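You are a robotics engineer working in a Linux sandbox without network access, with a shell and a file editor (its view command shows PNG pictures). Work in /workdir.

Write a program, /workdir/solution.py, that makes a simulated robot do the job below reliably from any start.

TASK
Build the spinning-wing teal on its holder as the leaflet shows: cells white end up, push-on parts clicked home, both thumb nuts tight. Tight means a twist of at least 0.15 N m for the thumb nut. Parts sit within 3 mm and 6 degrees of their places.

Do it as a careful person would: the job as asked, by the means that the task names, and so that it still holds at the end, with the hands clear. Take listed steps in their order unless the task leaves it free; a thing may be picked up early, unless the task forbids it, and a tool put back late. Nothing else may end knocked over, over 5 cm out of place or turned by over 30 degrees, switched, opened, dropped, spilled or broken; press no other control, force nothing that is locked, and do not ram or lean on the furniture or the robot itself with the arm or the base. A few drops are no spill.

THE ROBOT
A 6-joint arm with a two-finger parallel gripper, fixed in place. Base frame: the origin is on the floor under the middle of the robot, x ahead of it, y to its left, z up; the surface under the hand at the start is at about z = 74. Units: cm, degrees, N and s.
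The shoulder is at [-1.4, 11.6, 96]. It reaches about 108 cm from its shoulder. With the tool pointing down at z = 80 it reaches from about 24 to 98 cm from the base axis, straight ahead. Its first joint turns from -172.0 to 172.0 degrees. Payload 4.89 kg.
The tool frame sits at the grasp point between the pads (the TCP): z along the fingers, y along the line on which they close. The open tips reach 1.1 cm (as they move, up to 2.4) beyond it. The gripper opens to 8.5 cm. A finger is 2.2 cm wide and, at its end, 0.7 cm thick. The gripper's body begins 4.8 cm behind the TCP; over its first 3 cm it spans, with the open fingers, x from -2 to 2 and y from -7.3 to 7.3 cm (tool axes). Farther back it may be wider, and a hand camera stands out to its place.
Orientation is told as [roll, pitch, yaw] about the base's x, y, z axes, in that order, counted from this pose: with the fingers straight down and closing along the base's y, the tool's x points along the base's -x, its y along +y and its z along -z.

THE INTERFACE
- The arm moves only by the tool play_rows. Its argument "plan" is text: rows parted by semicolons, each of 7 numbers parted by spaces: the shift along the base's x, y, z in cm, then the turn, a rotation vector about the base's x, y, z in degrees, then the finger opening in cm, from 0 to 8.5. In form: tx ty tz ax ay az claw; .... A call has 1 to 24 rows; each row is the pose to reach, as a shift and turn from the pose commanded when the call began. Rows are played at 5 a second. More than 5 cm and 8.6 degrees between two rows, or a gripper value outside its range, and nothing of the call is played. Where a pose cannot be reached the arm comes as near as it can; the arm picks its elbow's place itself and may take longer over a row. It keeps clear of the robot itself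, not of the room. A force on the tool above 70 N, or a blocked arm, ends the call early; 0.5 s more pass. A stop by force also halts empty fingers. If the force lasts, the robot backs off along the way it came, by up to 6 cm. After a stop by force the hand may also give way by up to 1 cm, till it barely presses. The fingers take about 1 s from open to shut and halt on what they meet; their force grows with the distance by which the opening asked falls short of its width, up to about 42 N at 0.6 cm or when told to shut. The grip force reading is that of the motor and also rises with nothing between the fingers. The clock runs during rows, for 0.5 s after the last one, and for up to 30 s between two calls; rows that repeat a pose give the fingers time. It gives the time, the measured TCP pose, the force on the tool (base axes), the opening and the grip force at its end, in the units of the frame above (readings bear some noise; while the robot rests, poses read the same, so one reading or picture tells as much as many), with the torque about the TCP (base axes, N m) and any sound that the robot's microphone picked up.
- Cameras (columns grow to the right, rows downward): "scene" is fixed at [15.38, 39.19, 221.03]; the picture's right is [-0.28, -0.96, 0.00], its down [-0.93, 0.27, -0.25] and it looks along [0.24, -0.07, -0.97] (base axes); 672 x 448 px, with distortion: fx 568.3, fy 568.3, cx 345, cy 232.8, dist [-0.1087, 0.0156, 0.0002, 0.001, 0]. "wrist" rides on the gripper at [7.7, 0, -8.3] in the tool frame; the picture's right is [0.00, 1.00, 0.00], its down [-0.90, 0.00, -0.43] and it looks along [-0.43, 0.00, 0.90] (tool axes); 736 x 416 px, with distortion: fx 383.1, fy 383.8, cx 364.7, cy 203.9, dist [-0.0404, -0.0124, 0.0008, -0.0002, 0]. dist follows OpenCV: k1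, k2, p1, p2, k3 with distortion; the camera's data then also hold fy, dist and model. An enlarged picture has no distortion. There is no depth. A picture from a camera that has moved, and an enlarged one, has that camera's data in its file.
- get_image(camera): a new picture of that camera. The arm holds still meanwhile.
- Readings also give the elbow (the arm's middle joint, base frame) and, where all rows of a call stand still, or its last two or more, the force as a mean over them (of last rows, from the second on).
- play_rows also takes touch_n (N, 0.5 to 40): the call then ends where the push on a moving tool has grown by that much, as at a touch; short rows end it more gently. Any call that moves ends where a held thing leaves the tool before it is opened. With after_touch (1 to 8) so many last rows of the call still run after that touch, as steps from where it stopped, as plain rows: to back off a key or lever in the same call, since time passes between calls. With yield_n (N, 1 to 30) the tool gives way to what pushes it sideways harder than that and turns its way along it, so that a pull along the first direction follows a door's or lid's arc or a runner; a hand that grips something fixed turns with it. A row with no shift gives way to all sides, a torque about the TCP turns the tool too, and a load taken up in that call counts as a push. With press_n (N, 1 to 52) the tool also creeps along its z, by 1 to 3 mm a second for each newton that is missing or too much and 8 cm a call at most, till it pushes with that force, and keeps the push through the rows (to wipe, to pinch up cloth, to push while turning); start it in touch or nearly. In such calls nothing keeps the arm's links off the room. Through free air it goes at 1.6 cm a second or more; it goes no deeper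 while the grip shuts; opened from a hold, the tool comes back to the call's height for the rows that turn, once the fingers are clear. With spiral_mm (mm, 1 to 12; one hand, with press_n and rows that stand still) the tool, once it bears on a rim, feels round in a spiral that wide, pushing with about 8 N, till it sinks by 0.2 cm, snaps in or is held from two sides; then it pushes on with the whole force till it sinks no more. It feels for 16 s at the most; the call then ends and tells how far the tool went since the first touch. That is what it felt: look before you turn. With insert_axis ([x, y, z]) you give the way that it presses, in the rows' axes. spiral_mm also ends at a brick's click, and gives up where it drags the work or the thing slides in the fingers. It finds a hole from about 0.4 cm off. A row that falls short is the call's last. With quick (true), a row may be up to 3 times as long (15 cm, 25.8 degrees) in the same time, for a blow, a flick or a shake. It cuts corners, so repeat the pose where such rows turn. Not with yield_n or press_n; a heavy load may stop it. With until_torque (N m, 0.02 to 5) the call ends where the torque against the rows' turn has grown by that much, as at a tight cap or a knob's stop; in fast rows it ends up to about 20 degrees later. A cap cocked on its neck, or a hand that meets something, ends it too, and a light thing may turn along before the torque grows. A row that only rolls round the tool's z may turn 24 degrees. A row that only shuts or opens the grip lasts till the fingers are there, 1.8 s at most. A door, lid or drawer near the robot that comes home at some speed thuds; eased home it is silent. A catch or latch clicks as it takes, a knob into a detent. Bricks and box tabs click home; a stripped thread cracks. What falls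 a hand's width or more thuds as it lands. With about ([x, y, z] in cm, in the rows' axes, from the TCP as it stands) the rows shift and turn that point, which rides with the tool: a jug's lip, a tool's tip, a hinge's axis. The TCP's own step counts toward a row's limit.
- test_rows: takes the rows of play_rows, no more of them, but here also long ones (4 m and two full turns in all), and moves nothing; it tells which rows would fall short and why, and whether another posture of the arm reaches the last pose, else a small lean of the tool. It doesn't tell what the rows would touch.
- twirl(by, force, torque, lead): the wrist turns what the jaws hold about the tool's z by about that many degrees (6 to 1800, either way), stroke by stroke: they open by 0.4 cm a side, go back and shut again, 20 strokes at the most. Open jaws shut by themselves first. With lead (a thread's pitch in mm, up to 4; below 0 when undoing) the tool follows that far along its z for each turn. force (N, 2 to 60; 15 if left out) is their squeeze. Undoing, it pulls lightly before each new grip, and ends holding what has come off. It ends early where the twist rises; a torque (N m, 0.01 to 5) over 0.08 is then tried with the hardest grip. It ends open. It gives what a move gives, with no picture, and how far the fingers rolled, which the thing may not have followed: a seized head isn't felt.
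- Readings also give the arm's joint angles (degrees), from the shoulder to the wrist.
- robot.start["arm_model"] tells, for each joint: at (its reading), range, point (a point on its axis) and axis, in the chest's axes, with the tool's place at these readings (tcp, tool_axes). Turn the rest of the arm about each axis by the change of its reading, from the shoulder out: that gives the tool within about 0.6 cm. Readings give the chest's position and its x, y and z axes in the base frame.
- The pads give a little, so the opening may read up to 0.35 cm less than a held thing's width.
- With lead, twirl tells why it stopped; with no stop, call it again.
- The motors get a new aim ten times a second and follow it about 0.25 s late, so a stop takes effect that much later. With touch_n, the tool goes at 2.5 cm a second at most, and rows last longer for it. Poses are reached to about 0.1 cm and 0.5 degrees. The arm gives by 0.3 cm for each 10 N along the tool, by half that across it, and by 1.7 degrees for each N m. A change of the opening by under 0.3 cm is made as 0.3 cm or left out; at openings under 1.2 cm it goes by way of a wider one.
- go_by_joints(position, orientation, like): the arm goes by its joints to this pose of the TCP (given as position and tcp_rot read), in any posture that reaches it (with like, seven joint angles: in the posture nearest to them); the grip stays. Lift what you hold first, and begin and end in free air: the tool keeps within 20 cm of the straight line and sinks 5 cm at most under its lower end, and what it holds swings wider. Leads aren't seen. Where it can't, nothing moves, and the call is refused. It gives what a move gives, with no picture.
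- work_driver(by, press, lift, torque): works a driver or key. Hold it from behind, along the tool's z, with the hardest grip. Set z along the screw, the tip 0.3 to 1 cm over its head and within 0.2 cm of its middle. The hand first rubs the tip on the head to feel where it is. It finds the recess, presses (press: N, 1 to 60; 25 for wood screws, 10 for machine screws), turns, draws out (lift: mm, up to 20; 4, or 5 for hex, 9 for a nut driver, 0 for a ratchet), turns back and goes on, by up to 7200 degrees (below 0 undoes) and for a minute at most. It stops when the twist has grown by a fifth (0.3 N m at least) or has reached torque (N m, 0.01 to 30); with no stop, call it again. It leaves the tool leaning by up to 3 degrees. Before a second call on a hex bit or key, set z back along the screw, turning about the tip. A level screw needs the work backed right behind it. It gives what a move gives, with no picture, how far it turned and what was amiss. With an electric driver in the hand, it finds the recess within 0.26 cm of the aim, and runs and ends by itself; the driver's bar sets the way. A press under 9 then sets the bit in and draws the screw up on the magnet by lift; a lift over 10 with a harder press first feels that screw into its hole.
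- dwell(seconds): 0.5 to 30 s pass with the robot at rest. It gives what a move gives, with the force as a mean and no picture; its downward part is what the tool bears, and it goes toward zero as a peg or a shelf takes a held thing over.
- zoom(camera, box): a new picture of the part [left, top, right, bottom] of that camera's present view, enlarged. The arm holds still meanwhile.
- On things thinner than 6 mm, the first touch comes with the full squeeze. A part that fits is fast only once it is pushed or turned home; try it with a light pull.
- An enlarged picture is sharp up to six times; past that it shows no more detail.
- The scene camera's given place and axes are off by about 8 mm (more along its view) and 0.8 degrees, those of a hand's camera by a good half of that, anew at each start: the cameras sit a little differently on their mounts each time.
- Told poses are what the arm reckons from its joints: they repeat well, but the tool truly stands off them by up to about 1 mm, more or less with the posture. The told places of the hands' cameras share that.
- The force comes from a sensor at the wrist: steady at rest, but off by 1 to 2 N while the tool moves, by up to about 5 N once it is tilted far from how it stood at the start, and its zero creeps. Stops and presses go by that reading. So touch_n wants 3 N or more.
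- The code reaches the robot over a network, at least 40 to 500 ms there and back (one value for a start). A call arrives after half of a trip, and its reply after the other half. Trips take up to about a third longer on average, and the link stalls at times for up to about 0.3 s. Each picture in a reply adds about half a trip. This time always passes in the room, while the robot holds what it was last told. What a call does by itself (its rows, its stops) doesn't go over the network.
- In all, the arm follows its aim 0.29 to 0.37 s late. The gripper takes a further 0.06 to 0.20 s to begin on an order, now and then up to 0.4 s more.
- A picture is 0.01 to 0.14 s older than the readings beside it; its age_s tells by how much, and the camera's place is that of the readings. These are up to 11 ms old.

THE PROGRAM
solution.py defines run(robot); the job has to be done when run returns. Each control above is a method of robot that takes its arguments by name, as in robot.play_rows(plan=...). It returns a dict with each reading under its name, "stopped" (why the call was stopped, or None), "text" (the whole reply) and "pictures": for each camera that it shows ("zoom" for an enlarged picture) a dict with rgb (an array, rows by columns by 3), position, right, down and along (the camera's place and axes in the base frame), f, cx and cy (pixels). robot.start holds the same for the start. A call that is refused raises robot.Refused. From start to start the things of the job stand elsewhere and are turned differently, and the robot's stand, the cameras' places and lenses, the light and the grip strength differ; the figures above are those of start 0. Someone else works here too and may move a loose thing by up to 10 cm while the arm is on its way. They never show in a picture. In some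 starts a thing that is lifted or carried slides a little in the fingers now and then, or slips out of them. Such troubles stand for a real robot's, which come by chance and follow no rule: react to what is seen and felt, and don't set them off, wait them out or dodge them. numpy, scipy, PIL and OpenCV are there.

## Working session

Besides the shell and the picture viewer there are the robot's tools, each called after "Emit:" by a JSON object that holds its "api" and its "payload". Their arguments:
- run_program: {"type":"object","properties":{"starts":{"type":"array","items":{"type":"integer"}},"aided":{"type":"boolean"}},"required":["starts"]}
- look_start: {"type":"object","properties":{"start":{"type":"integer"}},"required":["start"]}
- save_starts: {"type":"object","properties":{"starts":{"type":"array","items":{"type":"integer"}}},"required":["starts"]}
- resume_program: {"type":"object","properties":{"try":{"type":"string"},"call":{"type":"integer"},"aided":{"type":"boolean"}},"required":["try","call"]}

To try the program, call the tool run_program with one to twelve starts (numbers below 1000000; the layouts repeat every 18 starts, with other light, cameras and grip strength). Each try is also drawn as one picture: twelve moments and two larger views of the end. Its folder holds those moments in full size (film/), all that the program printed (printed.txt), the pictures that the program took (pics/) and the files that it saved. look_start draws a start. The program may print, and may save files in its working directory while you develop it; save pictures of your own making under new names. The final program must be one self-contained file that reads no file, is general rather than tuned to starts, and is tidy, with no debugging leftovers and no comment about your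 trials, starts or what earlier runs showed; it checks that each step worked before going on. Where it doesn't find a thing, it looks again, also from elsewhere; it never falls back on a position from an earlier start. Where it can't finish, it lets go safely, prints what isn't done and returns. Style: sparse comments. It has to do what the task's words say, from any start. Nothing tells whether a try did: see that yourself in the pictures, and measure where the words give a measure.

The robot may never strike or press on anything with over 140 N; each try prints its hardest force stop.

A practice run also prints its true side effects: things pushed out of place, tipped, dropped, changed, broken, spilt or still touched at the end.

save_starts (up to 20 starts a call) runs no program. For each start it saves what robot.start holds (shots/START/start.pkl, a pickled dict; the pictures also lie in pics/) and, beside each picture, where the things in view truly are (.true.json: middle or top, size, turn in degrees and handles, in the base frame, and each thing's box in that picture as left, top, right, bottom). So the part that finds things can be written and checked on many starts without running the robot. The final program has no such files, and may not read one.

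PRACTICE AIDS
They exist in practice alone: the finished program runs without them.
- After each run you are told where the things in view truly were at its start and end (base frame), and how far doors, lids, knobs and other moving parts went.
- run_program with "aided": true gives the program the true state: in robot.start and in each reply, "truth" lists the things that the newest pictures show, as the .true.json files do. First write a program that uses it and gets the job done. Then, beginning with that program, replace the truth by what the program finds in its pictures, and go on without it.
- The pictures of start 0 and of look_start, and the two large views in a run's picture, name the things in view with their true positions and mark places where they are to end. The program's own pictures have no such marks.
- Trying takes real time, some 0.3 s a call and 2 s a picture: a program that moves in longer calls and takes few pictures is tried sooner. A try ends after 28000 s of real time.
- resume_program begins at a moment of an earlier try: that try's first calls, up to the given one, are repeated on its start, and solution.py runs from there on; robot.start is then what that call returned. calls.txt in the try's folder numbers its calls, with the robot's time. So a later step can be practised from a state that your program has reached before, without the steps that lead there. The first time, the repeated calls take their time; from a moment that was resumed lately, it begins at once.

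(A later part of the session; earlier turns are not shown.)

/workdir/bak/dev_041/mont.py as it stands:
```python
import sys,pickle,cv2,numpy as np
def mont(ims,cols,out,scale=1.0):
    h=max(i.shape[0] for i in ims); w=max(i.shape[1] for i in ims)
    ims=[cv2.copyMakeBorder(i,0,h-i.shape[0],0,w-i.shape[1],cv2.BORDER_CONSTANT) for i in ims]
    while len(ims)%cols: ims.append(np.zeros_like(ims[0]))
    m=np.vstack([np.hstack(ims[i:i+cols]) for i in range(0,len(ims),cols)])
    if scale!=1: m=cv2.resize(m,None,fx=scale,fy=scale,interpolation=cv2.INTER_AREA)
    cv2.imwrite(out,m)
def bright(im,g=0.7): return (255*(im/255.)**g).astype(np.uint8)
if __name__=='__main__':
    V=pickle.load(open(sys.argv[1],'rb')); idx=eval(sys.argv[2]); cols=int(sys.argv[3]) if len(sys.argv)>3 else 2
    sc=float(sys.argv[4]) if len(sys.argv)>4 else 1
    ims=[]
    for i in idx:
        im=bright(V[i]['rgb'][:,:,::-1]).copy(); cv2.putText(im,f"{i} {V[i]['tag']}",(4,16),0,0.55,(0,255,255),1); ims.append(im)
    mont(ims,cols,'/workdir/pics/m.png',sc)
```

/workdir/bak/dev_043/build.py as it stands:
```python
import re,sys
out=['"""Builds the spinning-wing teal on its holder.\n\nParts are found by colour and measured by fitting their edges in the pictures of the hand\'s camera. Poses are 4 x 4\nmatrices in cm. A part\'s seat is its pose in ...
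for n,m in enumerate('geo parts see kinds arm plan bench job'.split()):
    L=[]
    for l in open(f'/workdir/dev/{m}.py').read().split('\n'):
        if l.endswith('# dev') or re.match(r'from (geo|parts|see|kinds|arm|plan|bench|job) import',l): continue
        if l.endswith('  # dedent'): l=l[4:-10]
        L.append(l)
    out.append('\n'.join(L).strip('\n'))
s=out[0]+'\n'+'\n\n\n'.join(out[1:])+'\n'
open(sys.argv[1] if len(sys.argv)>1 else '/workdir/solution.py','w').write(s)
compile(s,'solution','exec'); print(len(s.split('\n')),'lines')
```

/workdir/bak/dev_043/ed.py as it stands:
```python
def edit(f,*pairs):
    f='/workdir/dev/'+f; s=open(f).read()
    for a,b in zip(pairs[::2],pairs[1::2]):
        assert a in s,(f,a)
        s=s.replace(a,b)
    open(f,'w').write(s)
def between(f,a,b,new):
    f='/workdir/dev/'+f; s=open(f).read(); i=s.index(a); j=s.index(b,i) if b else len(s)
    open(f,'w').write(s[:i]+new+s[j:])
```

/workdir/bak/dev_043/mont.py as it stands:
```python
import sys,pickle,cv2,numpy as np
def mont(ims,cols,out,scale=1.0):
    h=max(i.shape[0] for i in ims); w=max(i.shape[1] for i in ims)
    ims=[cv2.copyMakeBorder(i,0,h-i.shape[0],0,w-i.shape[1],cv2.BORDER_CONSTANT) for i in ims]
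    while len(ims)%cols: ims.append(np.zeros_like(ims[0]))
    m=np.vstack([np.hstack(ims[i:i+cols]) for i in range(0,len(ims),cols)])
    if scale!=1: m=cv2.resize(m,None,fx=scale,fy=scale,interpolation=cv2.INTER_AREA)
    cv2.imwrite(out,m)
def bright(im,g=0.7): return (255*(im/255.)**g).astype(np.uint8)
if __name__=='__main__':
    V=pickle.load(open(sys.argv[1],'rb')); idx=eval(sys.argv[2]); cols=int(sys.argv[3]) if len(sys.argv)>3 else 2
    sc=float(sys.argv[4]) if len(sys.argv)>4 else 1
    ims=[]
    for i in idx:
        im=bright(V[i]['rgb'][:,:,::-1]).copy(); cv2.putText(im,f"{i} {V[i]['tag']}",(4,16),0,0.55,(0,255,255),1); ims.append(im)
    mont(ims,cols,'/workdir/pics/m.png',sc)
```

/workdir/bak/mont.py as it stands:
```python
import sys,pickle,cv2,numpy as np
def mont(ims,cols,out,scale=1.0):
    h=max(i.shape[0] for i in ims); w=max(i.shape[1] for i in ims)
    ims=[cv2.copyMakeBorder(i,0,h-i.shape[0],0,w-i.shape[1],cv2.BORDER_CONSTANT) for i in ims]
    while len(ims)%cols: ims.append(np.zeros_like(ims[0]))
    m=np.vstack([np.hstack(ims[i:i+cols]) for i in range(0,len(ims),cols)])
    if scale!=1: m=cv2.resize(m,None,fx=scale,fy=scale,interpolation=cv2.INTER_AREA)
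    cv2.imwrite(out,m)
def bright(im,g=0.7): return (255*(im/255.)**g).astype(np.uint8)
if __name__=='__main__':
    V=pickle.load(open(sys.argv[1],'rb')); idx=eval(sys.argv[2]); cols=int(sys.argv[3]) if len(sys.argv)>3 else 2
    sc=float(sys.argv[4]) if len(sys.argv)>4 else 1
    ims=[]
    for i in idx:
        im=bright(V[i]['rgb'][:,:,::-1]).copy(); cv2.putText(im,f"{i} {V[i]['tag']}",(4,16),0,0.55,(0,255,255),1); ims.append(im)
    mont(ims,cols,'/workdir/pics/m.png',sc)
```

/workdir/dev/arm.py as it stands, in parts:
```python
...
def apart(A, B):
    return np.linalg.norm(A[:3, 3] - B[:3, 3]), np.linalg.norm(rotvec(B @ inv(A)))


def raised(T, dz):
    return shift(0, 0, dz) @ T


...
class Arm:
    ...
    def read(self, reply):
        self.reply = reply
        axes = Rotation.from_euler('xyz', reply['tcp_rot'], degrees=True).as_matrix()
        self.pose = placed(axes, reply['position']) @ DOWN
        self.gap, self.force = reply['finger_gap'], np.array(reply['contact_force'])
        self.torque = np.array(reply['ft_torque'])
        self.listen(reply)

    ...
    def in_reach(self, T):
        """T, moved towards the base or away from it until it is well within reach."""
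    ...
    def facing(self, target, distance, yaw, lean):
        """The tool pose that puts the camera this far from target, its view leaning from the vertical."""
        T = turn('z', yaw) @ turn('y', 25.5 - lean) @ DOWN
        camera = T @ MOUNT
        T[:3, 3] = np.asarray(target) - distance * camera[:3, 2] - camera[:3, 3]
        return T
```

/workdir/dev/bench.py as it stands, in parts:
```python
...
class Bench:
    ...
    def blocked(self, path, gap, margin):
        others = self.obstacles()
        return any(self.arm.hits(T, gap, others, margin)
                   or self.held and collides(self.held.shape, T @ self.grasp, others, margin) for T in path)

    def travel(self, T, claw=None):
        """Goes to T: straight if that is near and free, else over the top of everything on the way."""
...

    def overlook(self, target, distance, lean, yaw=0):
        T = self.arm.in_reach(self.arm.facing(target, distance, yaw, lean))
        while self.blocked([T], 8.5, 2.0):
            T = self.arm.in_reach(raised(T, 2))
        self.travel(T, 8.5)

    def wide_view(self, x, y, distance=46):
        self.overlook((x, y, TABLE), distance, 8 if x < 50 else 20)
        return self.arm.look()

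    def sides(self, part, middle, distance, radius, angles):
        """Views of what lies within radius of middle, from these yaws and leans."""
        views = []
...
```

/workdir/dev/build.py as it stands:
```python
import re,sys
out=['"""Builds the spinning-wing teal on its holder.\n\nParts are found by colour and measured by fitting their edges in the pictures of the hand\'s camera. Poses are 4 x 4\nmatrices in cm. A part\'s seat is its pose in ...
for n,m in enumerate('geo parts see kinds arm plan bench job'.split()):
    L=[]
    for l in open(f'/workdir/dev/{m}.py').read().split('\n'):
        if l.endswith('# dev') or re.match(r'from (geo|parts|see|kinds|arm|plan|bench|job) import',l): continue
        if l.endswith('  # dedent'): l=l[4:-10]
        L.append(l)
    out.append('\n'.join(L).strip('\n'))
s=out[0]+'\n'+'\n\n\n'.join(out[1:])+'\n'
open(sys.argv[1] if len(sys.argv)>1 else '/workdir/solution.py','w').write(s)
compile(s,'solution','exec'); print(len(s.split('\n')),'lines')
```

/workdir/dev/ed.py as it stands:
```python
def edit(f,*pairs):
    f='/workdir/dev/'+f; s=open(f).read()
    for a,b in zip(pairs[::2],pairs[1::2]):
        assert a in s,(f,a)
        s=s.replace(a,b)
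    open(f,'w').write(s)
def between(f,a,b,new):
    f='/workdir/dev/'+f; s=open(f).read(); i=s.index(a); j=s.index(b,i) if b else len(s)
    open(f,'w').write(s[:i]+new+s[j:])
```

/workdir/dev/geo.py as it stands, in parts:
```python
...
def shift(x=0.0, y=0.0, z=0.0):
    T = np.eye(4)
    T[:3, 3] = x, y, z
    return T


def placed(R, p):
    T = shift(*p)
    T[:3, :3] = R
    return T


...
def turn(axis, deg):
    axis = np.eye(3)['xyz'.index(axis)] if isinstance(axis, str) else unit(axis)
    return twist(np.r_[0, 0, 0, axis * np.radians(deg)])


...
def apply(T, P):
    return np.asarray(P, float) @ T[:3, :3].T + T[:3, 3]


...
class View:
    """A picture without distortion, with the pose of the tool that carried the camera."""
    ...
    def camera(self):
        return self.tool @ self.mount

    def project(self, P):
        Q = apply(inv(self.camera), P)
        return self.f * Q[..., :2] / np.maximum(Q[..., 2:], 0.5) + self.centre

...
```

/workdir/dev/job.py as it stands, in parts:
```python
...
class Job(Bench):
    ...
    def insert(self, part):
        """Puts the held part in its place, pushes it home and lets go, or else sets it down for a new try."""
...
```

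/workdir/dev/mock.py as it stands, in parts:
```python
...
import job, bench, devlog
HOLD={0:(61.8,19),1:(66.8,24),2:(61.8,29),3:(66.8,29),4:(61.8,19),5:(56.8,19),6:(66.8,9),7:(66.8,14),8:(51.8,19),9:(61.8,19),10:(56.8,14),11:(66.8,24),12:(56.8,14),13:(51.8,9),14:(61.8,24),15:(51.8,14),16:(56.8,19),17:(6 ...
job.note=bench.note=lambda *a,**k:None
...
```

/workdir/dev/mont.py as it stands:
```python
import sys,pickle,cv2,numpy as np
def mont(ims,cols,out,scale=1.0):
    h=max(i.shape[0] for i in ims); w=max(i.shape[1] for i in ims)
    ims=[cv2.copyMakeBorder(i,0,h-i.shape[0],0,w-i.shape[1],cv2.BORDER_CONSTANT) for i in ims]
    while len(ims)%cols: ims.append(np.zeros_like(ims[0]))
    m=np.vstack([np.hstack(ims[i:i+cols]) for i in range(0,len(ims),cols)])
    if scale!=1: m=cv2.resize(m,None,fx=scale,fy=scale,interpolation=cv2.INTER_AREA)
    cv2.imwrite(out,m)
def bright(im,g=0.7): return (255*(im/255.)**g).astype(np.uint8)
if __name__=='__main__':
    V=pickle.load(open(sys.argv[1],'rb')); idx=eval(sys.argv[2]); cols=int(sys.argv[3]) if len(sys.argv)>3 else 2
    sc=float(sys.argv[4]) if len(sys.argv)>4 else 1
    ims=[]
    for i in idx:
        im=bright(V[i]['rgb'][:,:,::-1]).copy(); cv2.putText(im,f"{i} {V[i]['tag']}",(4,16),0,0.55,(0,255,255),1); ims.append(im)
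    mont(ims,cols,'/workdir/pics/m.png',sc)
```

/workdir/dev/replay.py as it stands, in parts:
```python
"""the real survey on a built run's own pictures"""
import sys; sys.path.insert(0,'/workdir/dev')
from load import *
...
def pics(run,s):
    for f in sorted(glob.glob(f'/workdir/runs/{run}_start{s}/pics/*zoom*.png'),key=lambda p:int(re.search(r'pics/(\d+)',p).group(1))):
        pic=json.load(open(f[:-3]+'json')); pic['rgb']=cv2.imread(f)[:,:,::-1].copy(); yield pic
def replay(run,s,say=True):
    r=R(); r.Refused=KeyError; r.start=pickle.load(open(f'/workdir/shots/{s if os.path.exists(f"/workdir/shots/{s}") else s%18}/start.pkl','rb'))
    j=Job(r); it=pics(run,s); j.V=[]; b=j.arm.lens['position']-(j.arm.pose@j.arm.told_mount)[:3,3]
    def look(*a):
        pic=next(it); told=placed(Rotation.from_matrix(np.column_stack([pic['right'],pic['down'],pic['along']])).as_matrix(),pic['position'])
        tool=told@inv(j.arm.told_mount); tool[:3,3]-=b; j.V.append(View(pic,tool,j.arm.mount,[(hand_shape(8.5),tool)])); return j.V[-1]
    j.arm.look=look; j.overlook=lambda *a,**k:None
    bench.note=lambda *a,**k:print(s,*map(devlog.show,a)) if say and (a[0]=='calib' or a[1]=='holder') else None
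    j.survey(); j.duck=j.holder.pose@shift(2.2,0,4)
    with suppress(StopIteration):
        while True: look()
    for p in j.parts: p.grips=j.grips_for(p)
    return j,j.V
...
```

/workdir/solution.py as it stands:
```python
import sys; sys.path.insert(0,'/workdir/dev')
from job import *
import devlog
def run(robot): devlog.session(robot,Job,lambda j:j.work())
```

View /workdir/pics/m.png

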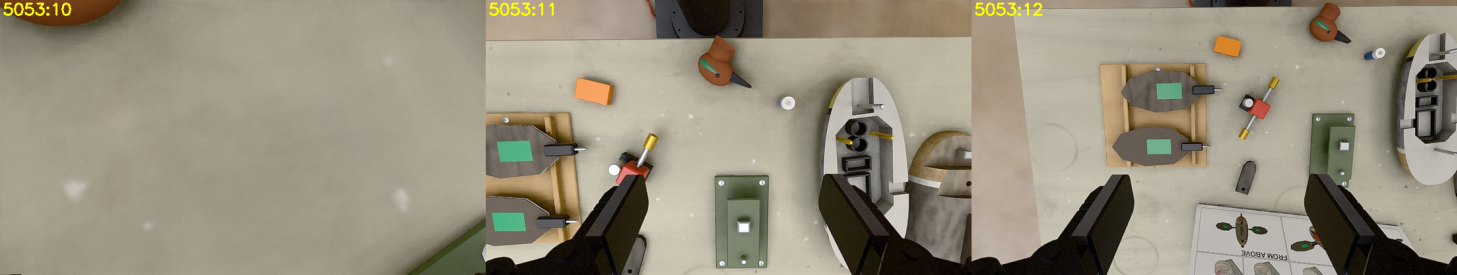

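```bash
cd /workdir && python3 - <<'E'
import sys; sys.path.insert(0,'dev')
from ed import *
edit('bench.py',
'''    def overlook(self, target, distance, lean, yaw=0):
        T = self.arm.in_reach(self.arm.facing(target, distance, yaw, lean))
        while self.blocked([T], 8.5, 2.0):
            T = self.arm.in_reach(raised(T, 2))
        self.travel(T, 8.5)
''','''    def overlook(self, target, distance, lean, yaw=0):
        """Points the camera at target from about this distance; a pose just out of reach is near enough."""
        arm = self.arm
        T = arm.in_reach(arm.facing(target, distance, yaw, lean))
        while self.blocked([T], 8.5, 2.0):
            T = arm.in_reach(raised(T, 2))
        try:
            self.travel(T, 8.5)
        except Stopped:
            if arm.reply['stopped'] or apart(arm.pose, T)[0] > 5:
                raise
''')
E
python3 dev/build.py && python3 -m py_compile solution.py && wc -l solution.py && awk 'length>120{print FILENAME": "FNR": "length}' solution.py; grep -n -E 'note\(|checkpoint|open\(|# dev|dedent|pickle|import ' solution.py; python3 -m pyflakes solution.py 2>&1 | head; grep -n '#' solution.py
```

```text
1949 lines
1948 solution.py
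6:from collections import namedtuple
7:from contextlib import suppress
8:from functools import cached_property, lru_cache
9:from itertools import islice, product
11:import cv2
12:import numpy as np
13:from scipy.interpolate import CubicSpline
14:from scipy.ndimage import maximum_filter
15:from scipy.spatial import ConvexHull, cKDTree
16:from scipy.spatial.transform import Rotation
1115:def in_the_open(shape, pose, others, margin):
1210:                if in_the_open(kind.shape, pose, self.others, 1.5) and self.clear(kind, pose, grip, 0.7):
1635:                if in_the_open(part.shape, part.pose, planned, 0.8) and self.way(later, part):
python3.13: No module named pyflakes
487:# Ranges of lightness, red to green and blue to green, as log ratios to the table's own colour.
806:# A hold is a place to pinch a part: the point between the pads, the line on which they close,
807:# the width there, the room to leave on each side, and how far the tips may go past the point.
809:# A canted grip turns the part in closing, and so ends as the grip given by square.
1591:# How a part goes in: the part that it is aimed by, how far from its seat it first meets its place and how far a light
1592:# touch may leave it, whether it clicks, where the finger tips can press on it and at what opening, and, for a part
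1593:# too long to feel round with, the offsets at which to try it.
```

```bash
cd /workdir && cp solution.py bak/solution_049.py && mkdir -p bak/dev_049 && cp dev/*.py bak/dev_049/ && sed -n 1,6p solution.py
```

```text
"""Builds the spinning-wing teal on its holder.

Parts are found by colour and measured by fitting their edges in the pictures of the hand's camera. Poses are 4 x 4
matrices in cm. A part's seat is its pose in the frame of the belly shell, whose x points to the beak.
"""
from collections import namedtuple
```

Emit:
{"api": "run_program", "payload": {"starts": [180,181,183,184,185,187,188,189,191,193,195,196]}}

```text
start 180: the program ran to its end; ended at 938 s after 486 calls; force stops 0; side effects: none; picture: runs/049_start180/film.png
truly, at the start (base frame, cm): battery cell middle [47.8, 23.0, 75.6], turned -154.0 degrees; battery cell middle [43.1, 47.4, 75.6], turned -53.0 degrees; teal tail middle [74.8, 35.1, 74.4], turned -8.0 degrees; back shell middle [73.6, 50.7, 77.2], turned 172.0 degrees; belly shell middle [55.8, 34.7, 78.5], turned -178.0 degrees; wing motor middle [74.5, 23.7, 76.2], turned -14.0 degrees; battery bridge middle [71.2, 62.7, 74.5], turned -67.0 degrees; remote receiver middle [69.7, 2.3, 74.6], turned -139.0 degrees; thumb nut middle [47.7, 58.5, 74.7], turned 144.0 degrees; thumb nut middle [44.7, 64.1, 74.7], turned -7.0 degrees; teal head middle [56.7, 4.8, 75.7], turned 74.0 degrees; decoy wing middle [49.3, -14.0, 76.0], turned 0.0 degrees; decoy wing middle [60.3, -14.0, 76.0], turned 0.0 degrees
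truly, at the end (base frame, cm): teal tail middle [72.1, 19.0, 81.5], turned 180.0 degrees; back shell middle [59.9, 19.0, 85.2], turned 180.0 degrees; belly shell middle [59.6, 19.0, 82.5], turned 180.0 degrees; thumb nut middle [53.0, 19.0, 86.4], turned 68.0 degrees; thumb nut middle [69.6, 19.0, 85.2], turned -86.0 degrees; teal head middle [47.1, 19.0, 86.4], turned 180.0 degrees; decoy wing middle [58.2, 4.9, 82.0], turned 0.0 degrees; decoy wing middle [58.2, 33.1, 82.0], turned 180.0 degrees; leaflet middle [92.7, 18.1, 87.3], turned -92.0 degrees
The teal is built.

start 181: the program ran to its end; ended at 1171 s after 507 calls; force stops 0; side effects: none; picture: runs/049_start181/film.png
truly, at the start (base frame, cm): battery cell middle [61.2, 41.7, 75.6], turned -128.0 degrees; battery cell middle [73.1, 76.7, 75.6], turned -125.0 degrees; teal tail middle [77.9, 29.8, 74.4], turned -86.0 degrees; back shell middle [77.5, 55.0, 77.2], turned -179.0 degrees; belly shell middle [47.3, 30.1, 78.5], turned -76.0 degrees; wing motor middle [47.4, 7.3, 76.2], turned -129.0 degrees; battery bridge middle [72.9, 40.0, 74.5], turned -11.0 degrees; remote receiver middle [79.3, 18.9, 74.6], turned 171.0 degrees; thumb nut middle [58.0, 60.5, 74.7], turned -54.0 degrees; thumb nut middle [48.6, 57.6, 74.7], turned 16.0 degrees; teal head middle [62.1, 10.9, 75.7], turned 97.0 degrees; decoy wing middle [54.2, -9.2, 76.0], turned 1.0 degrees; decoy wing middle [65.3, -9.0, 76.0], turned 0.0 degrees
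truly, at the end (base frame, cm): teal tail middle [77.0, 24.0, 81.5], turned -180.0 degrees; back shell middle [64.9, 24.0, 85.2], turned 180.0 degrees; belly shell middle [64.6, 24.0, 82.5], turned 180.0 degrees; thumb nut middle [74.6, 24.0, 85.2], turned -128.0 degrees; thumb nut middle [58.0, 24.0, 86.4], turned -63.0 degrees; teal head middle [52.1, 24.0, 86.4], turned 180.0 degrees; decoy wing middle [63.1, 9.9, 82.0], turned 0.0 degrees; decoy wing middle [63.3, 38.1, 82.0], turned 180.0 degrees; leaflet middle [97.1, 22.7, 87.3], turned -89.0 degrees
The teal is built.

start 183: the program ran to its end; ended at 1202 s after 560 calls; force stops 0; side effects: none; picture: runs/049_start183/film.png
truly, at the start (base frame, cm): battery cell middle [52.7, 29.9, 75.6], turned 163.0 degrees; battery cell middle [54.4, 64.9, 75.6], turned 49.0 degrees; teal tail middle [77.9, 24.7, 74.4], turned -95.0 degrees; back shell middle [73.3, 73.9, 77.2], turned -175.0 degrees; belly shell middle [61.6, 50.4, 78.5], turned -164.0 degrees; wing motor middle [80.0, 1.9, 76.2], turned -68.0 degrees; battery bridge middle [49.5, 72.9, 74.5], turned -100.0 degrees; remote receiver middle [56.1, 18.7, 74.6], turned -120.0 degrees; thumb nut middle [82.4, 55.2, 74.7], turned 94.0 degrees; thumb nut middle [49.4, 66.1, 74.7], turned -6.0 degrees; teal head middle [80.5, 34.6, 75.7], turned 6.0 degrees; decoy wing middle [54.3, -4.0, 76.0], turned 0.0 degrees; decoy wing middle [63.8, -1.9, 76.0], turned -2.0 degrees
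truly, at the end (base frame, cm): teal tail middle [77.0, 29.0, 81.5], turned 180.0 degrees; back shell middle [64.8, 28.9, 85.2], turned 180.0 degrees; belly shell middle [64.6, 29.0, 82.5], turned 180.0 degrees; thumb nut middle [74.6, 29.0, 85.2], turned 128.0 degrees; thumb nut middle [58.0, 29.1, 86.4], turned -66.0 degrees; teal head middle [52.0, 28.9, 86.4], turned 180.0 degrees; decoy wing middle [63.3, 43.1, 82.0], turned 180.0 degrees; decoy wing middle [63.1, 15.0, 82.0], turned 0.0 degrees; leaflet middle [98.1, 31.3, 87.3], turned -90.0 degrees
The teal is built.

start 184: the program ran to its end; ended at 1377 s after 569 calls; force stops 0; side effects: none; picture: runs/049_start184/film.png
truly, at the start (base frame, cm): battery cell middle [46.1, 18.6, 75.6], turned -173.0 degrees; battery cell middle [41.9, 59.4, 75.6], turned -57.0 degrees; teal tail middle [41.1, -17.1, 74.4], turned -58.0 degrees; back shell middle [60.9, 49.5, 77.2], turned -179.0 degrees; belly shell middle [55.1, 33.1, 78.5], turned -10.0 degrees; wing motor middle [52.8, 11.0, 76.2], turned -87.0 degrees; battery bridge middle [55.7, 65.4, 74.5], turned -126.0 degrees; remote receiver middle [76.1, 15.8, 74.6], turned -145.0 degrees; thumb nut middle [66.5, 60.9, 74.7], turned 123.0 degrees; thumb nut middle [73.2, 60.2, 74.7], turned 138.0 degrees; teal head middle [75.1, -9.1, 75.7], turned 172.0 degrees; decoy wing middle [49.8, -12.6, 76.0], turned -2.0 degrees; decoy wing middle [60.3, -14.0, 76.0], turned 0.0 degrees
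truly, at the end (base frame, cm): teal tail middle [72.0, 19.0, 81.5], turned -180.0 degrees; back shell middle [59.9, 19.0, 85.2], turned 180.0 degrees; belly shell middle [59.6, 19.0, 82.5], turned 180.0 degrees; thumb nut middle [53.0, 19.0, 86.4], turned 64.0 degrees; thumb nut middle [69.6, 19.0, 85.2], turned 83.0 degrees; teal head middle [47.1, 19.0, 86.4], turned 180.0 degrees; decoy wing middle [58.2, 5.0, 82.0], turned 0.0 degrees; decoy wing middle [58.2, 33.1, 82.0], turned -180.0 degrees; leaflet middle [92.5, 10.8, 87.3], turned -91.0 degrees
The teal is built.

start 185: the program ran to its end; ended at 962 s after 500 calls; force stops 0; side effects: none; picture: runs/049_start185/film.png
truly, at the start (base frame, cm): battery cell middle [34.8, 35.2, 75.6], turned -59.0 degrees; battery cell middle [38.3, 69.4, 75.6], turned -41.0 degrees; teal tail middle [37.1, 4.5, 74.4], turned -15.0 degrees; back shell middle [62.6, 52.0, 77.2], turned -168.0 degrees; belly shell middle [54.5, 27.9, 78.5], turned -175.0 degrees; wing motor middle [47.9, 2.9, 76.2], turned -64.0 degrees; battery bridge middle [39.3, 62.4, 74.5], turned -178.0 degrees; remote receiver middle [34.8, -11.6, 74.6], turned -143.0 degrees; thumb nut middle [48.3, 67.6, 74.7], turned -62.0 degrees; thumb nut middle [70.5, 67.3, 74.7], turned 75.0 degrees; teal head middle [69.1, 8.2, 75.7], turned 124.0 degrees; decoy wing middle [44.3, -14.0, 76.0], turned 0.0 degrees; decoy wing middle [53.8, -14.4, 76.0], turned -1.0 degrees
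truly, at the end (base frame, cm): teal tail middle [67.0, 18.9, 81.5], turned -180.0 degrees; back shell middle [54.9, 19.1, 85.2], turned 180.0 degrees; belly shell middle [54.6, 19.0, 82.5], turned 180.0 degrees; thumb nut middle [64.6, 19.0, 85.2], turned -139.0 degrees; thumb nut middle [48.0, 19.1, 86.4], turned -8.0 degrees; teal head middle [42.0, 19.1, 86.4], turned 179.0 degrees; decoy wing middle [53.1, 5.0, 82.0], turned -1.0 degrees; decoy wing middle [53.3, 33.1, 82.0], turned 179.0 degrees; leaflet middle [87.5, 16.7, 87.3], turned -92.0 degrees
The teal is built.

start 187: the program ran to its end; ended at 899 s after 457 calls; force stops 0; side effects: none; picture: runs/049_start187/film.png
truly, at the start (base frame, cm): battery cell middle [50.7, 31.6, 75.6], turned -60.0 degrees; battery cell middle [67.2, 54.4, 75.6], turned -168.0 degrees; teal tail middle [53.7, 6.0, 74.4], turned -29.0 degrees; back shell middle [61.1, 42.5, 77.2], turned 176.0 degrees; belly shell middle [69.0, 23.7, 78.5], turned -173.0 degrees; wing motor middle [65.9, 0.0, 76.2], turned 101.0 degrees; battery bridge middle [47.3, 67.8, 74.5], turned -106.0 degrees; remote receiver middle [44.6, 2.8, 74.6], turned -11.0 degrees; thumb nut middle [68.0, 60.9, 74.7], turned 69.0 degrees; thumb nut middle [53.9, 52.1, 74.7], turned -32.0 degrees; teal head middle [78.2, -7.2, 75.7], turned -51.0 degrees; decoy wing middle [54.3, -19.0, 76.0], turned 0.0 degrees; decoy wing middle [65.1, -17.7, 76.0], turned -5.0 degrees
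truly, at the end (base frame, cm): teal tail middle [77.0, 13.8, 81.5], turned 179.0 degrees; back shell middle [64.8, 14.0, 85.2], turned -180.0 degrees; belly shell middle [64.6, 14.0, 82.5], turned 180.0 degrees; thumb nut middle [74.6, 13.9, 85.2], turned 11.0 degrees; thumb nut middle [58.0, 14.0, 86.4], turned -91.0 degrees; teal head middle [52.0, 13.9, 86.4], turned 180.0 degrees; decoy wing middle [63.0, 0.0, 82.0], turned -1.0 degrees; decoy wing middle [63.4, 28.1, 82.0], turned 179.0 degrees; leaflet middle [96.1, 21.6, 87.3], turned -91.0 degrees
The teal is built.

start 188: the program ran to its end; ended at 1044 s after 478 calls; force stops 0; side effects: none; picture: runs/049_start188/film.png
truly, at the start (base frame, cm): battery cell middle [35.4, 8.5, 75.6], turned 52.0 degrees; battery cell middle [38.2, 62.3, 75.6], turned -14.0 degrees; teal tail middle [65.0, 20.4, 74.4], turned -162.0 degrees; back shell middle [53.4, 50.0, 77.2], turned -178.0 degrees; belly shell middle [47.5, 32.3, 78.5], turned -171.0 degrees; wing motor middle [60.6, 9.6, 76.2], turned -27.0 degrees; battery bridge middle [35.3, 50.6, 74.5], turned 159.0 degrees; remote receiver middle [65.7, 30.9, 74.6], turned 84.0 degrees; thumb nut middle [36.8, 69.0, 74.7], turned 122.0 degrees; thumb nut middle [59.5, 65.6, 74.7], turned 168.0 degrees; teal head middle [60.4, -2.8, 75.7], turned 13.0 degrees; decoy wing middle [39.0, -12.8, 76.0], turned 0.0 degrees; decoy wing middle [49.5, -11.6, 76.0], turned -1.0 degrees
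truly, at the end (base frame, cm): teal tail middle [62.0, 19.1, 81.5], turned -179.0 degrees; back shell middle [49.9, 19.1, 85.2], turned -180.0 degrees; belly shell middle [49.6, 19.0, 82.5], turned -180.0 degrees; thumb nut middle [59.6, 19.0, 85.2], turned 33.0 degrees; thumb nut middle [43.0, 19.0, 86.4], turned 93.0 degrees; teal head middle [37.1, 19.0, 86.4], turned 180.0 degrees; decoy wing middle [48.2, 5.0, 82.0], turned 0.0 degrees; decoy wing middle [48.2, 33.1, 82.0], turned -180.0 degrees; leaflet middle [82.5, 20.6, 87.3], turned -92.0 degrees
The teal is built.

start 189: the program ran to its end; ended at 1182 s after 552 calls; force stops 0; side effects: none; picture: runs/049_start189/film.png
truly, at the start (base frame, cm): battery cell middle [42.9, 11.5, 75.6], turned -148.0 degrees; battery cell middle [58.9, 73.5, 75.6], turned 177.0 degrees; teal tail middle [39.6, -14.7, 74.4], turned -49.0 degrees; back shell middle [61.3, 49.0, 77.2], turned -180.0 degrees; belly shell middle [54.6, 34.9, 78.5], turned 174.0 degrees; wing motor middle [55.8, 4.3, 76.2], turned -48.0 degrees; battery bridge middle [50.5, 64.6, 74.5], turned -94.0 degrees; remote receiver middle [64.7, 10.8, 74.6], turned 26.0 degrees; thumb nut middle [62.8, 68.2, 74.7], turned -125.0 degrees; thumb nut middle [80.1, 55.6, 74.7], turned -54.0 degrees; teal head middle [75.0, 34.3, 75.7], turned -19.0 degrees; decoy wing middle [49.5, -12.0, 76.0], turned -5.0 degrees; decoy wing middle [60.3, -14.0, 76.0], turned 0.0 degrees; leaflet middle [91.6, 22.8, 87.3], turned -90.0 degrees
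truly, at the end (base frame, cm): teal tail middle [72.0, 19.0, 81.5], turned 180.0 degrees; back shell middle [59.9, 19.0, 85.2], turned -180.0 degrees; belly shell middle [59.6, 19.0, 82.5], turned -180.0 degrees; thumb nut middle [69.6, 19.0, 85.2], turned 165.0 degrees; thumb nut middle [53.0, 19.0, 86.4], turned -111.0 degrees; teal head middle [47.1, 19.0, 86.4], turned 180.0 degrees; decoy wing middle [58.1, 4.9, 82.0], turned 0.0 degrees; decoy wing middle [58.3, 33.1, 82.0], turned 180.0 degrees; leaflet middle [91.6, 22.8, 87.3], turned -90.0 degrees
The teal is built.

start 191: the program ran to its end; ended at 1307 s after 517 calls; force stops 0; side effects: none; picture: runs/049_start191/film.png
truly, at the start (base frame, cm): battery cell middle [47.3, 43.9, 75.6], turned -21.0 degrees; battery cell middle [43.3, 67.9, 75.6], turned 151.0 degrees; teal tail middle [55.5, 8.0, 74.4], turned -27.0 degrees; back shell middle [65.0, 56.5, 77.2], turned 180.0 degrees; belly shell middle [60.1, 34.5, 78.5], turned 2.0 degrees; wing motor middle [54.6, 18.4, 76.2], turned 102.0 degrees; battery bridge middle [62.0, 73.9, 74.5], turned -158.0 degrees; remote receiver middle [65.6, 13.2, 74.6], turned -49.0 degrees; thumb nut middle [44.7, 58.8, 74.7], turned 173.0 degrees; thumb nut middle [54.2, 67.0, 74.7], turned -110.0 degrees; teal head middle [76.7, 2.5, 75.7], turned 153.0 degrees; decoy wing middle [54.0, -7.5, 76.0], turned -3.0 degrees; decoy wing middle [65.3, -9.0, 76.0], turned 0.0 degrees
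truly, at the end (base frame, cm): teal tail middle [77.0, 23.9, 81.5], turned 180.0 degrees; back shell middle [64.8, 23.9, 85.2], turned 180.0 degrees; belly shell middle [64.6, 24.0, 82.5], turned 180.0 degrees; thumb nut middle [58.0, 24.0, 86.4], turned 97.0 degrees; thumb nut middle [74.6, 24.0, 85.2], turned 174.0 degrees; teal head middle [52.0, 23.9, 86.4], turned 180.0 degrees; decoy wing middle [63.3, 38.1, 82.0], turned 179.0 degrees; decoy wing middle [63.1, 9.9, 82.0], turned -1.0 degrees; leaflet middle [92.6, 32.1, 87.3], turned -91.0 degrees
The teal is built.

start 193: the program ran to its end; ended at 1032 s after 464 calls; force stops 0; side effects: none; picture: runs/049_start193/film.png
truly, at the start (base frame, cm): battery cell middle [33.7, 14.8, 75.6], turned -140.0 degrees; battery cell middle [37.0, 54.6, 75.6], turned 66.0 degrees; teal tail middle [56.9, -7.5, 74.4], turned -17.0 degrees; back shell middle [51.3, 39.0, 77.2], turned -180.0 degrees; belly shell middle [44.1, 25.0, 78.5], turned 7.0 degrees; wing motor middle [42.9, -6.6, 76.2], turned -119.0 degrees; battery bridge middle [48.5, 55.4, 74.5], turned -171.0 degrees; remote receiver middle [31.9, -11.5, 74.6], turned -104.0 degrees; thumb nut middle [70.4, 36.7, 74.7], turned -22.0 degrees; thumb nut middle [43.8, 47.7, 74.7], turned 105.0 degrees; teal head middle [37.9, 7.0, 75.7], turned 56.0 degrees; decoy wing middle [40.0, -21.8, 76.0], turned 2.0 degrees; decoy wing middle [50.3, -24.0, 76.0], turned 0.0 degrees
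truly, at the end (base frame, cm): teal tail middle [62.0, 9.0, 81.5], turned -179.0 degrees; back shell middle [49.9, 9.0, 85.2], turned 180.0 degrees; belly shell middle [49.6, 9.0, 82.5], turned 180.0 degrees; thumb nut middle [59.6, 9.0, 85.2], turned -66.0 degrees; thumb nut middle [43.0, 9.0, 86.4], turned 36.0 degrees; teal head middle [37.1, 9.0, 86.4], turned 179.0 degrees; decoy wing middle [48.2, -5.1, 82.0], turned 0.0 degrees; decoy wing middle [48.2, 23.1, 82.0], turned -180.0 degrees; leaflet middle [74.6, 2.2, 87.3], turned -97.0 degrees
The teal is built.

start 195: the program ran to its end; ended at 1113 s after 466 calls; force stops 0; side effects: none; picture: runs/049_start195/film.png
truly, at the start (base frame, cm): battery cell middle [33.2, 39.7, 75.6], turned -34.0 degrees; battery cell middle [46.7, 55.7, 75.6], turned -124.0 degrees; teal tail middle [65.6, 1.7, 74.4], turned 122.0 degrees; back shell middle [52.2, 43.5, 77.2], turned -178.0 degrees; belly shell middle [39.3, 21.5, 78.5], turned 61.0 degrees; wing motor middle [55.8, 0.1, 76.2], turned -167.0 degrees; battery bridge middle [63.9, 56.4, 74.5], turned -21.0 degrees; remote receiver middle [66.0, 20.1, 74.6], turned 145.0 degrees; thumb nut middle [40.7, 54.7, 74.7], turned 37.0 degrees; thumb nut middle [41.0, 60.8, 74.7], turned 34.0 degrees; teal head middle [63.8, 28.5, 75.7], turned 28.0 degrees; decoy wing middle [39.6, -17.8, 76.0], turned 0.0 degrees; decoy wing middle [50.4, -17.8, 76.0], turned -2.0 degrees
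truly, at the end (base frame, cm): teal tail middle [62.0, 13.9, 81.5], turned 180.0 degrees; back shell middle [49.9, 14.0, 85.2], turned 180.0 degrees; belly shell middle [49.6, 14.0, 82.5], turned 180.0 degrees; thumb nut middle [43.0, 14.0, 86.4], turned -40.0 degrees; thumb nut middle [59.6, 14.0, 85.2], turned -40.0 degrees; teal head middle [37.1, 14.0, 86.4], turned -180.0 degrees; decoy wing middle [48.2, 0.0, 82.0], turned 0.0 degrees; decoy wing middle [48.2, 28.1, 82.0], turned -180.0 degrees; leaflet middle [81.7, 14.0, 87.3], turned -90.0 degrees
The teal is built.

start 196: the program ran to its end; ended at 1018 s after 461 calls; force stops 0; side effects: none; picture: runs/049_start196/film.png
truly, at the start (base frame, cm): battery cell middle [32.5, 46.6, 75.6], turned 71.0 degrees; battery cell middle [33.3, 53.6, 75.6], turned -173.0 degrees; teal tail middle [60.7, 10.0, 74.4], turned 83.0 degrees; back shell middle [52.7, 53.6, 77.2], turned -180.0 degrees; belly shell middle [57.4, 39.7, 78.5], turned 180.0 degrees; wing motor middle [35.3, 37.1, 76.2], turned 97.0 degrees; battery bridge middle [29.7, 67.8, 74.5], turned 157.0 degrees; remote receiver middle [66.2, -0.4, 74.6], turned -178.0 degrees; thumb nut middle [30.2, 60.3, 74.7], turned -158.0 degrees; thumb nut middle [60.7, 68.8, 74.7], turned 147.0 degrees; teal head middle [67.6, 27.6, 75.7], turned -178.0 degrees; decoy wing middle [39.3, -9.0, 76.0], turned 0.0 degrees; decoy wing middle [49.8, -9.4, 76.0], turned 0.0 degrees
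truly, at the end (base frame, cm): teal tail middle [62.0, 24.0, 81.5], turned -180.0 degrees; back shell middle [49.9, 24.1, 85.2], turned -180.0 degrees; belly shell middle [49.6, 24.0, 82.5], turned -180.0 degrees; thumb nut middle [43.0, 24.0, 86.4], turned 117.0 degrees; thumb nut middle [59.6, 24.0, 85.2], turned 77.0 degrees; teal head middle [37.0, 24.0, 86.4], turned -180.0 degrees; decoy wing middle [48.3, 9.9, 82.0], turned 0.0 degrees; decoy wing middle [48.1, 38.1, 82.0], turned -180.0 degrees; leaflet middle [83.0, 29.1, 87.3], turned -89.0 degrees
The teal is built.
```

```bash
cd /workdir && cat > dev/inner.py <<'E'
"""inner parts of built runs: the picture after the second cell, and the one before the back shell"""
import sys; sys.path.insert(0,'/workdir/dev')
from replay import *
from mont import mont
run=sys.argv[1]; ims=[]
for d in sorted(glob.glob(f'/workdir/runs/{run}_start*')):
    s=int(d.split('start')[1]); hx,hy=HOLD[s%18]; duck=shift(hx-2.2,hy,78)@turn('z',180); V=[]
    for pic in pics(run,s):
        told=placed(Rotation.from_matrix(np.column_stack([pic['right'],pic['down'],pic['along']])).as_matrix(),pic['position'])
        V.append(View(pic,told@inv(MOUNT),MOUNT))
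    mb=[k for k,v in enumerate(V) if np.linalg.norm(apply(v.camera,(0,0,30))-apply(duck,(-1,0,4)))<1.3 and v.camera[2,2]<-0.99]
    cell=[k for k,v in enumerate(V[:mb[-1]]) if np.linalg.norm(v.tool[:2,3]-apply(duck,(-7,0,0))[:2])<0.5]
    for k,box_ in ((cell[-1],box(-8.6,-3.2,-2,2,3,5)),(mb[-1],box(-11,5,-5,5,3,6))):
        uv=V[k].project(apply(duck,box_)); c=(uv.min(0)+uv.max(0))/2; r=np.ptp(uv,axis=0).max()/2+8
        im=cv2.warpAffine(V[k].rgb[:,:,::-1],np.float32([[125/r,0,125-125/r*c[0]],[0,125/r,125-125/r*c[1]]]),(250,250),flags=cv2.INTER_CUBIC)
        im=(255*(im/255.)**0.7).astype(np.uint8); cv2.putText(im,f'{s}',(4,18),0,0.6,(0,255,255),2); ims.append(im)
mont(ims,6,'/workdir/pics/m.png',1.0)
E
python3 dev/inner.py 049
```

```text
Traceback (most recent call last):
  File "/workdir/dev/inner.py", line 12, in <module>
    cell=[k for k,v in enumerate(V[:mb[-1]]) if np.linalg.norm(v.tool[:2,3]-apply(duck,(-7,0,0))[:2])<0.5]
                                    ~~^^^^
IndexError: list index out of range
```

View /workdir/pics/m.png

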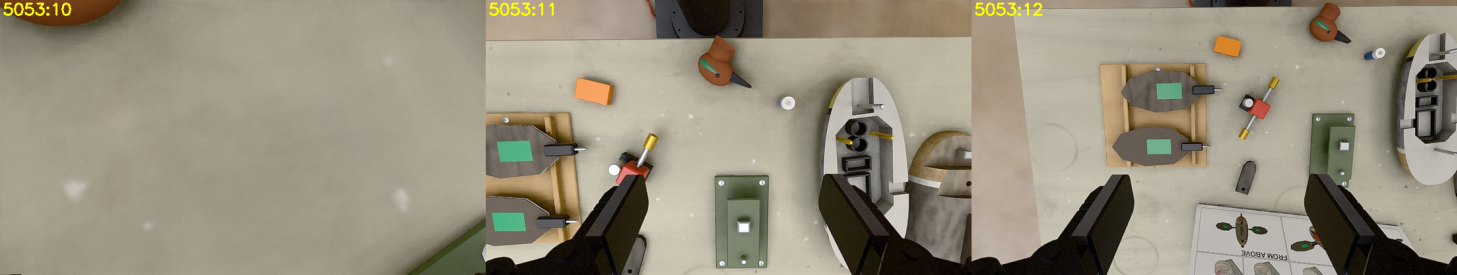

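```bash
cd /workdir && python3 - <<'E'
s=open('dev/inner.py').read()
s=s.replace("<1.3 and v.camera[2,2]<-0.99]","<1.3 and v.camera[2,2]<-0.88]")
open('dev/inner.py','w').write(s)
E
python3 dev/inner.py 049
```

```text
Traceback (most recent call last):
  File "/workdir/dev/inner.py", line 12, in <module>
    cell=[k for k,v in enumerate(V[:mb[-1]]) if np.linalg.norm(v.tool[:2,3]-apply(duck,(-7,0,0))[:2])<0.5]
                                    ~~^^^^
IndexError: list index out of range
```

```bash
cd /workdir && ls runs/049_start180 runs/049_start180/pics | head -20; ls runs/049_start180/pics | wc -l; ls -d runs/049*; df -h /workdir | tail -1; python3 - <<'E'
import sys; sys.path.insert(0,'/workdir/dev')
from replay import *
for k,p in enumerate(pics('049',180)):
    if 10<k<45: print(k,np.round(np.array(p['position'])+30*np.array(p['along']),1),end='; ')
E
```

```text
runs/049_start180:
calls.txt
film
film.png
pics
printed.txt
solution.py

runs/049_start180/pics:
000_scene.json
000_scene.png
000_wrist.json
000_wrist.png
002_zoom.json
002_zoom.png
005_zoom.json
005_zoom.png
007_zoom.json
007_zoom.png
010_zoom.json
154
runs/049_start180
runs/049_start181
runs/049_start183
runs/049_start184
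runs/049_start185
runs/049_start187
runs/049_start188
runs/049_start189
runs/049_start191
runs/049_start193
runs/049_start195
runs/049_start196
/dev/vda        252G   17G   65G  21% /
11 [48.4  5.7 62.8]; 12 [45.1  5.9 74.1]; 13 [44.4  4.9 74.1]; 14 [53.  23.3 67.9]; 15 [47.  25.2 61.8]; 16 [46.5 23.9 67.6]; 17 [42.9 28.2 67.6]; 18 [59.6 34.7 67. ]; 19 [63.4 18.7 65.6]; 20 [63.4 18.9 68.1]; 21 [60.6 18.8 82. ]; 22 [60.7 18.8 82.1]; 23 [38.   5.8 68.9]; 24 [63.5 18.8 68.5]; 25 [63.4 18.8 71.2]; 26 [69.8  2.2 66.6]; 27 [69.8  2.2 66.7]; 28 [74.6  6.4 66. ]; 29 [70.7  1.2 60.1]; 30 [69.8  5.8 67.6]; 31 [66.7  2.2 67.6]; 32 [66.   6.  64.7]; 33 [57.8 19.9 73.4]; 34 [70.   5.8 69.4]; 35 [66.8  2.1 69.3]; 36 [68.6  1.3 68.3]; 37 [66.9 18.8 68.4]; 38 [66.9 18.8 70.7]; 39 [47.1 25.2 68. ]; 40 [69.6 18.7 68.5]; 41 [69.3 18.7 70.3]; 42 [47.  50.6 67.8]; 43 [71.9 18.7 68.4]; 44 [71.5 18.8 70.2]; 
```

```bash
cd /workdir && sed -i 's/<1.3 and v.camera/<3 and k>10 and v.camera/; s/hx,hy=HOLD\[s%18\]; /hx,hy=HOLD[s%18]; print(s,end=" ",flush=True); /' dev/inner.py && python3 dev/inner.py 049
```

```text
180 181 183 184 185 187 188 189 191 193 195 196 Traceback (most recent call last):
  File "/workdir/dev/inner.py", line 12, in <module>
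    cell=[k for k,v in enumerate(V[:mb[-1]]) if np.linalg.norm(v.tool[:2,3]-apply(duck,(-7,0,0))[:2])<0.5]
                                    ~~^^^^
IndexError: list index out of range
```

```bash
cd /workdir && sed -i 's/16:(56.8,19)/16:(51.8,24)/' dev/mock.py && python3 dev/inner.py 049
```

```text
180 181 183 184 185 187 188 189 191 193 195 196 
```

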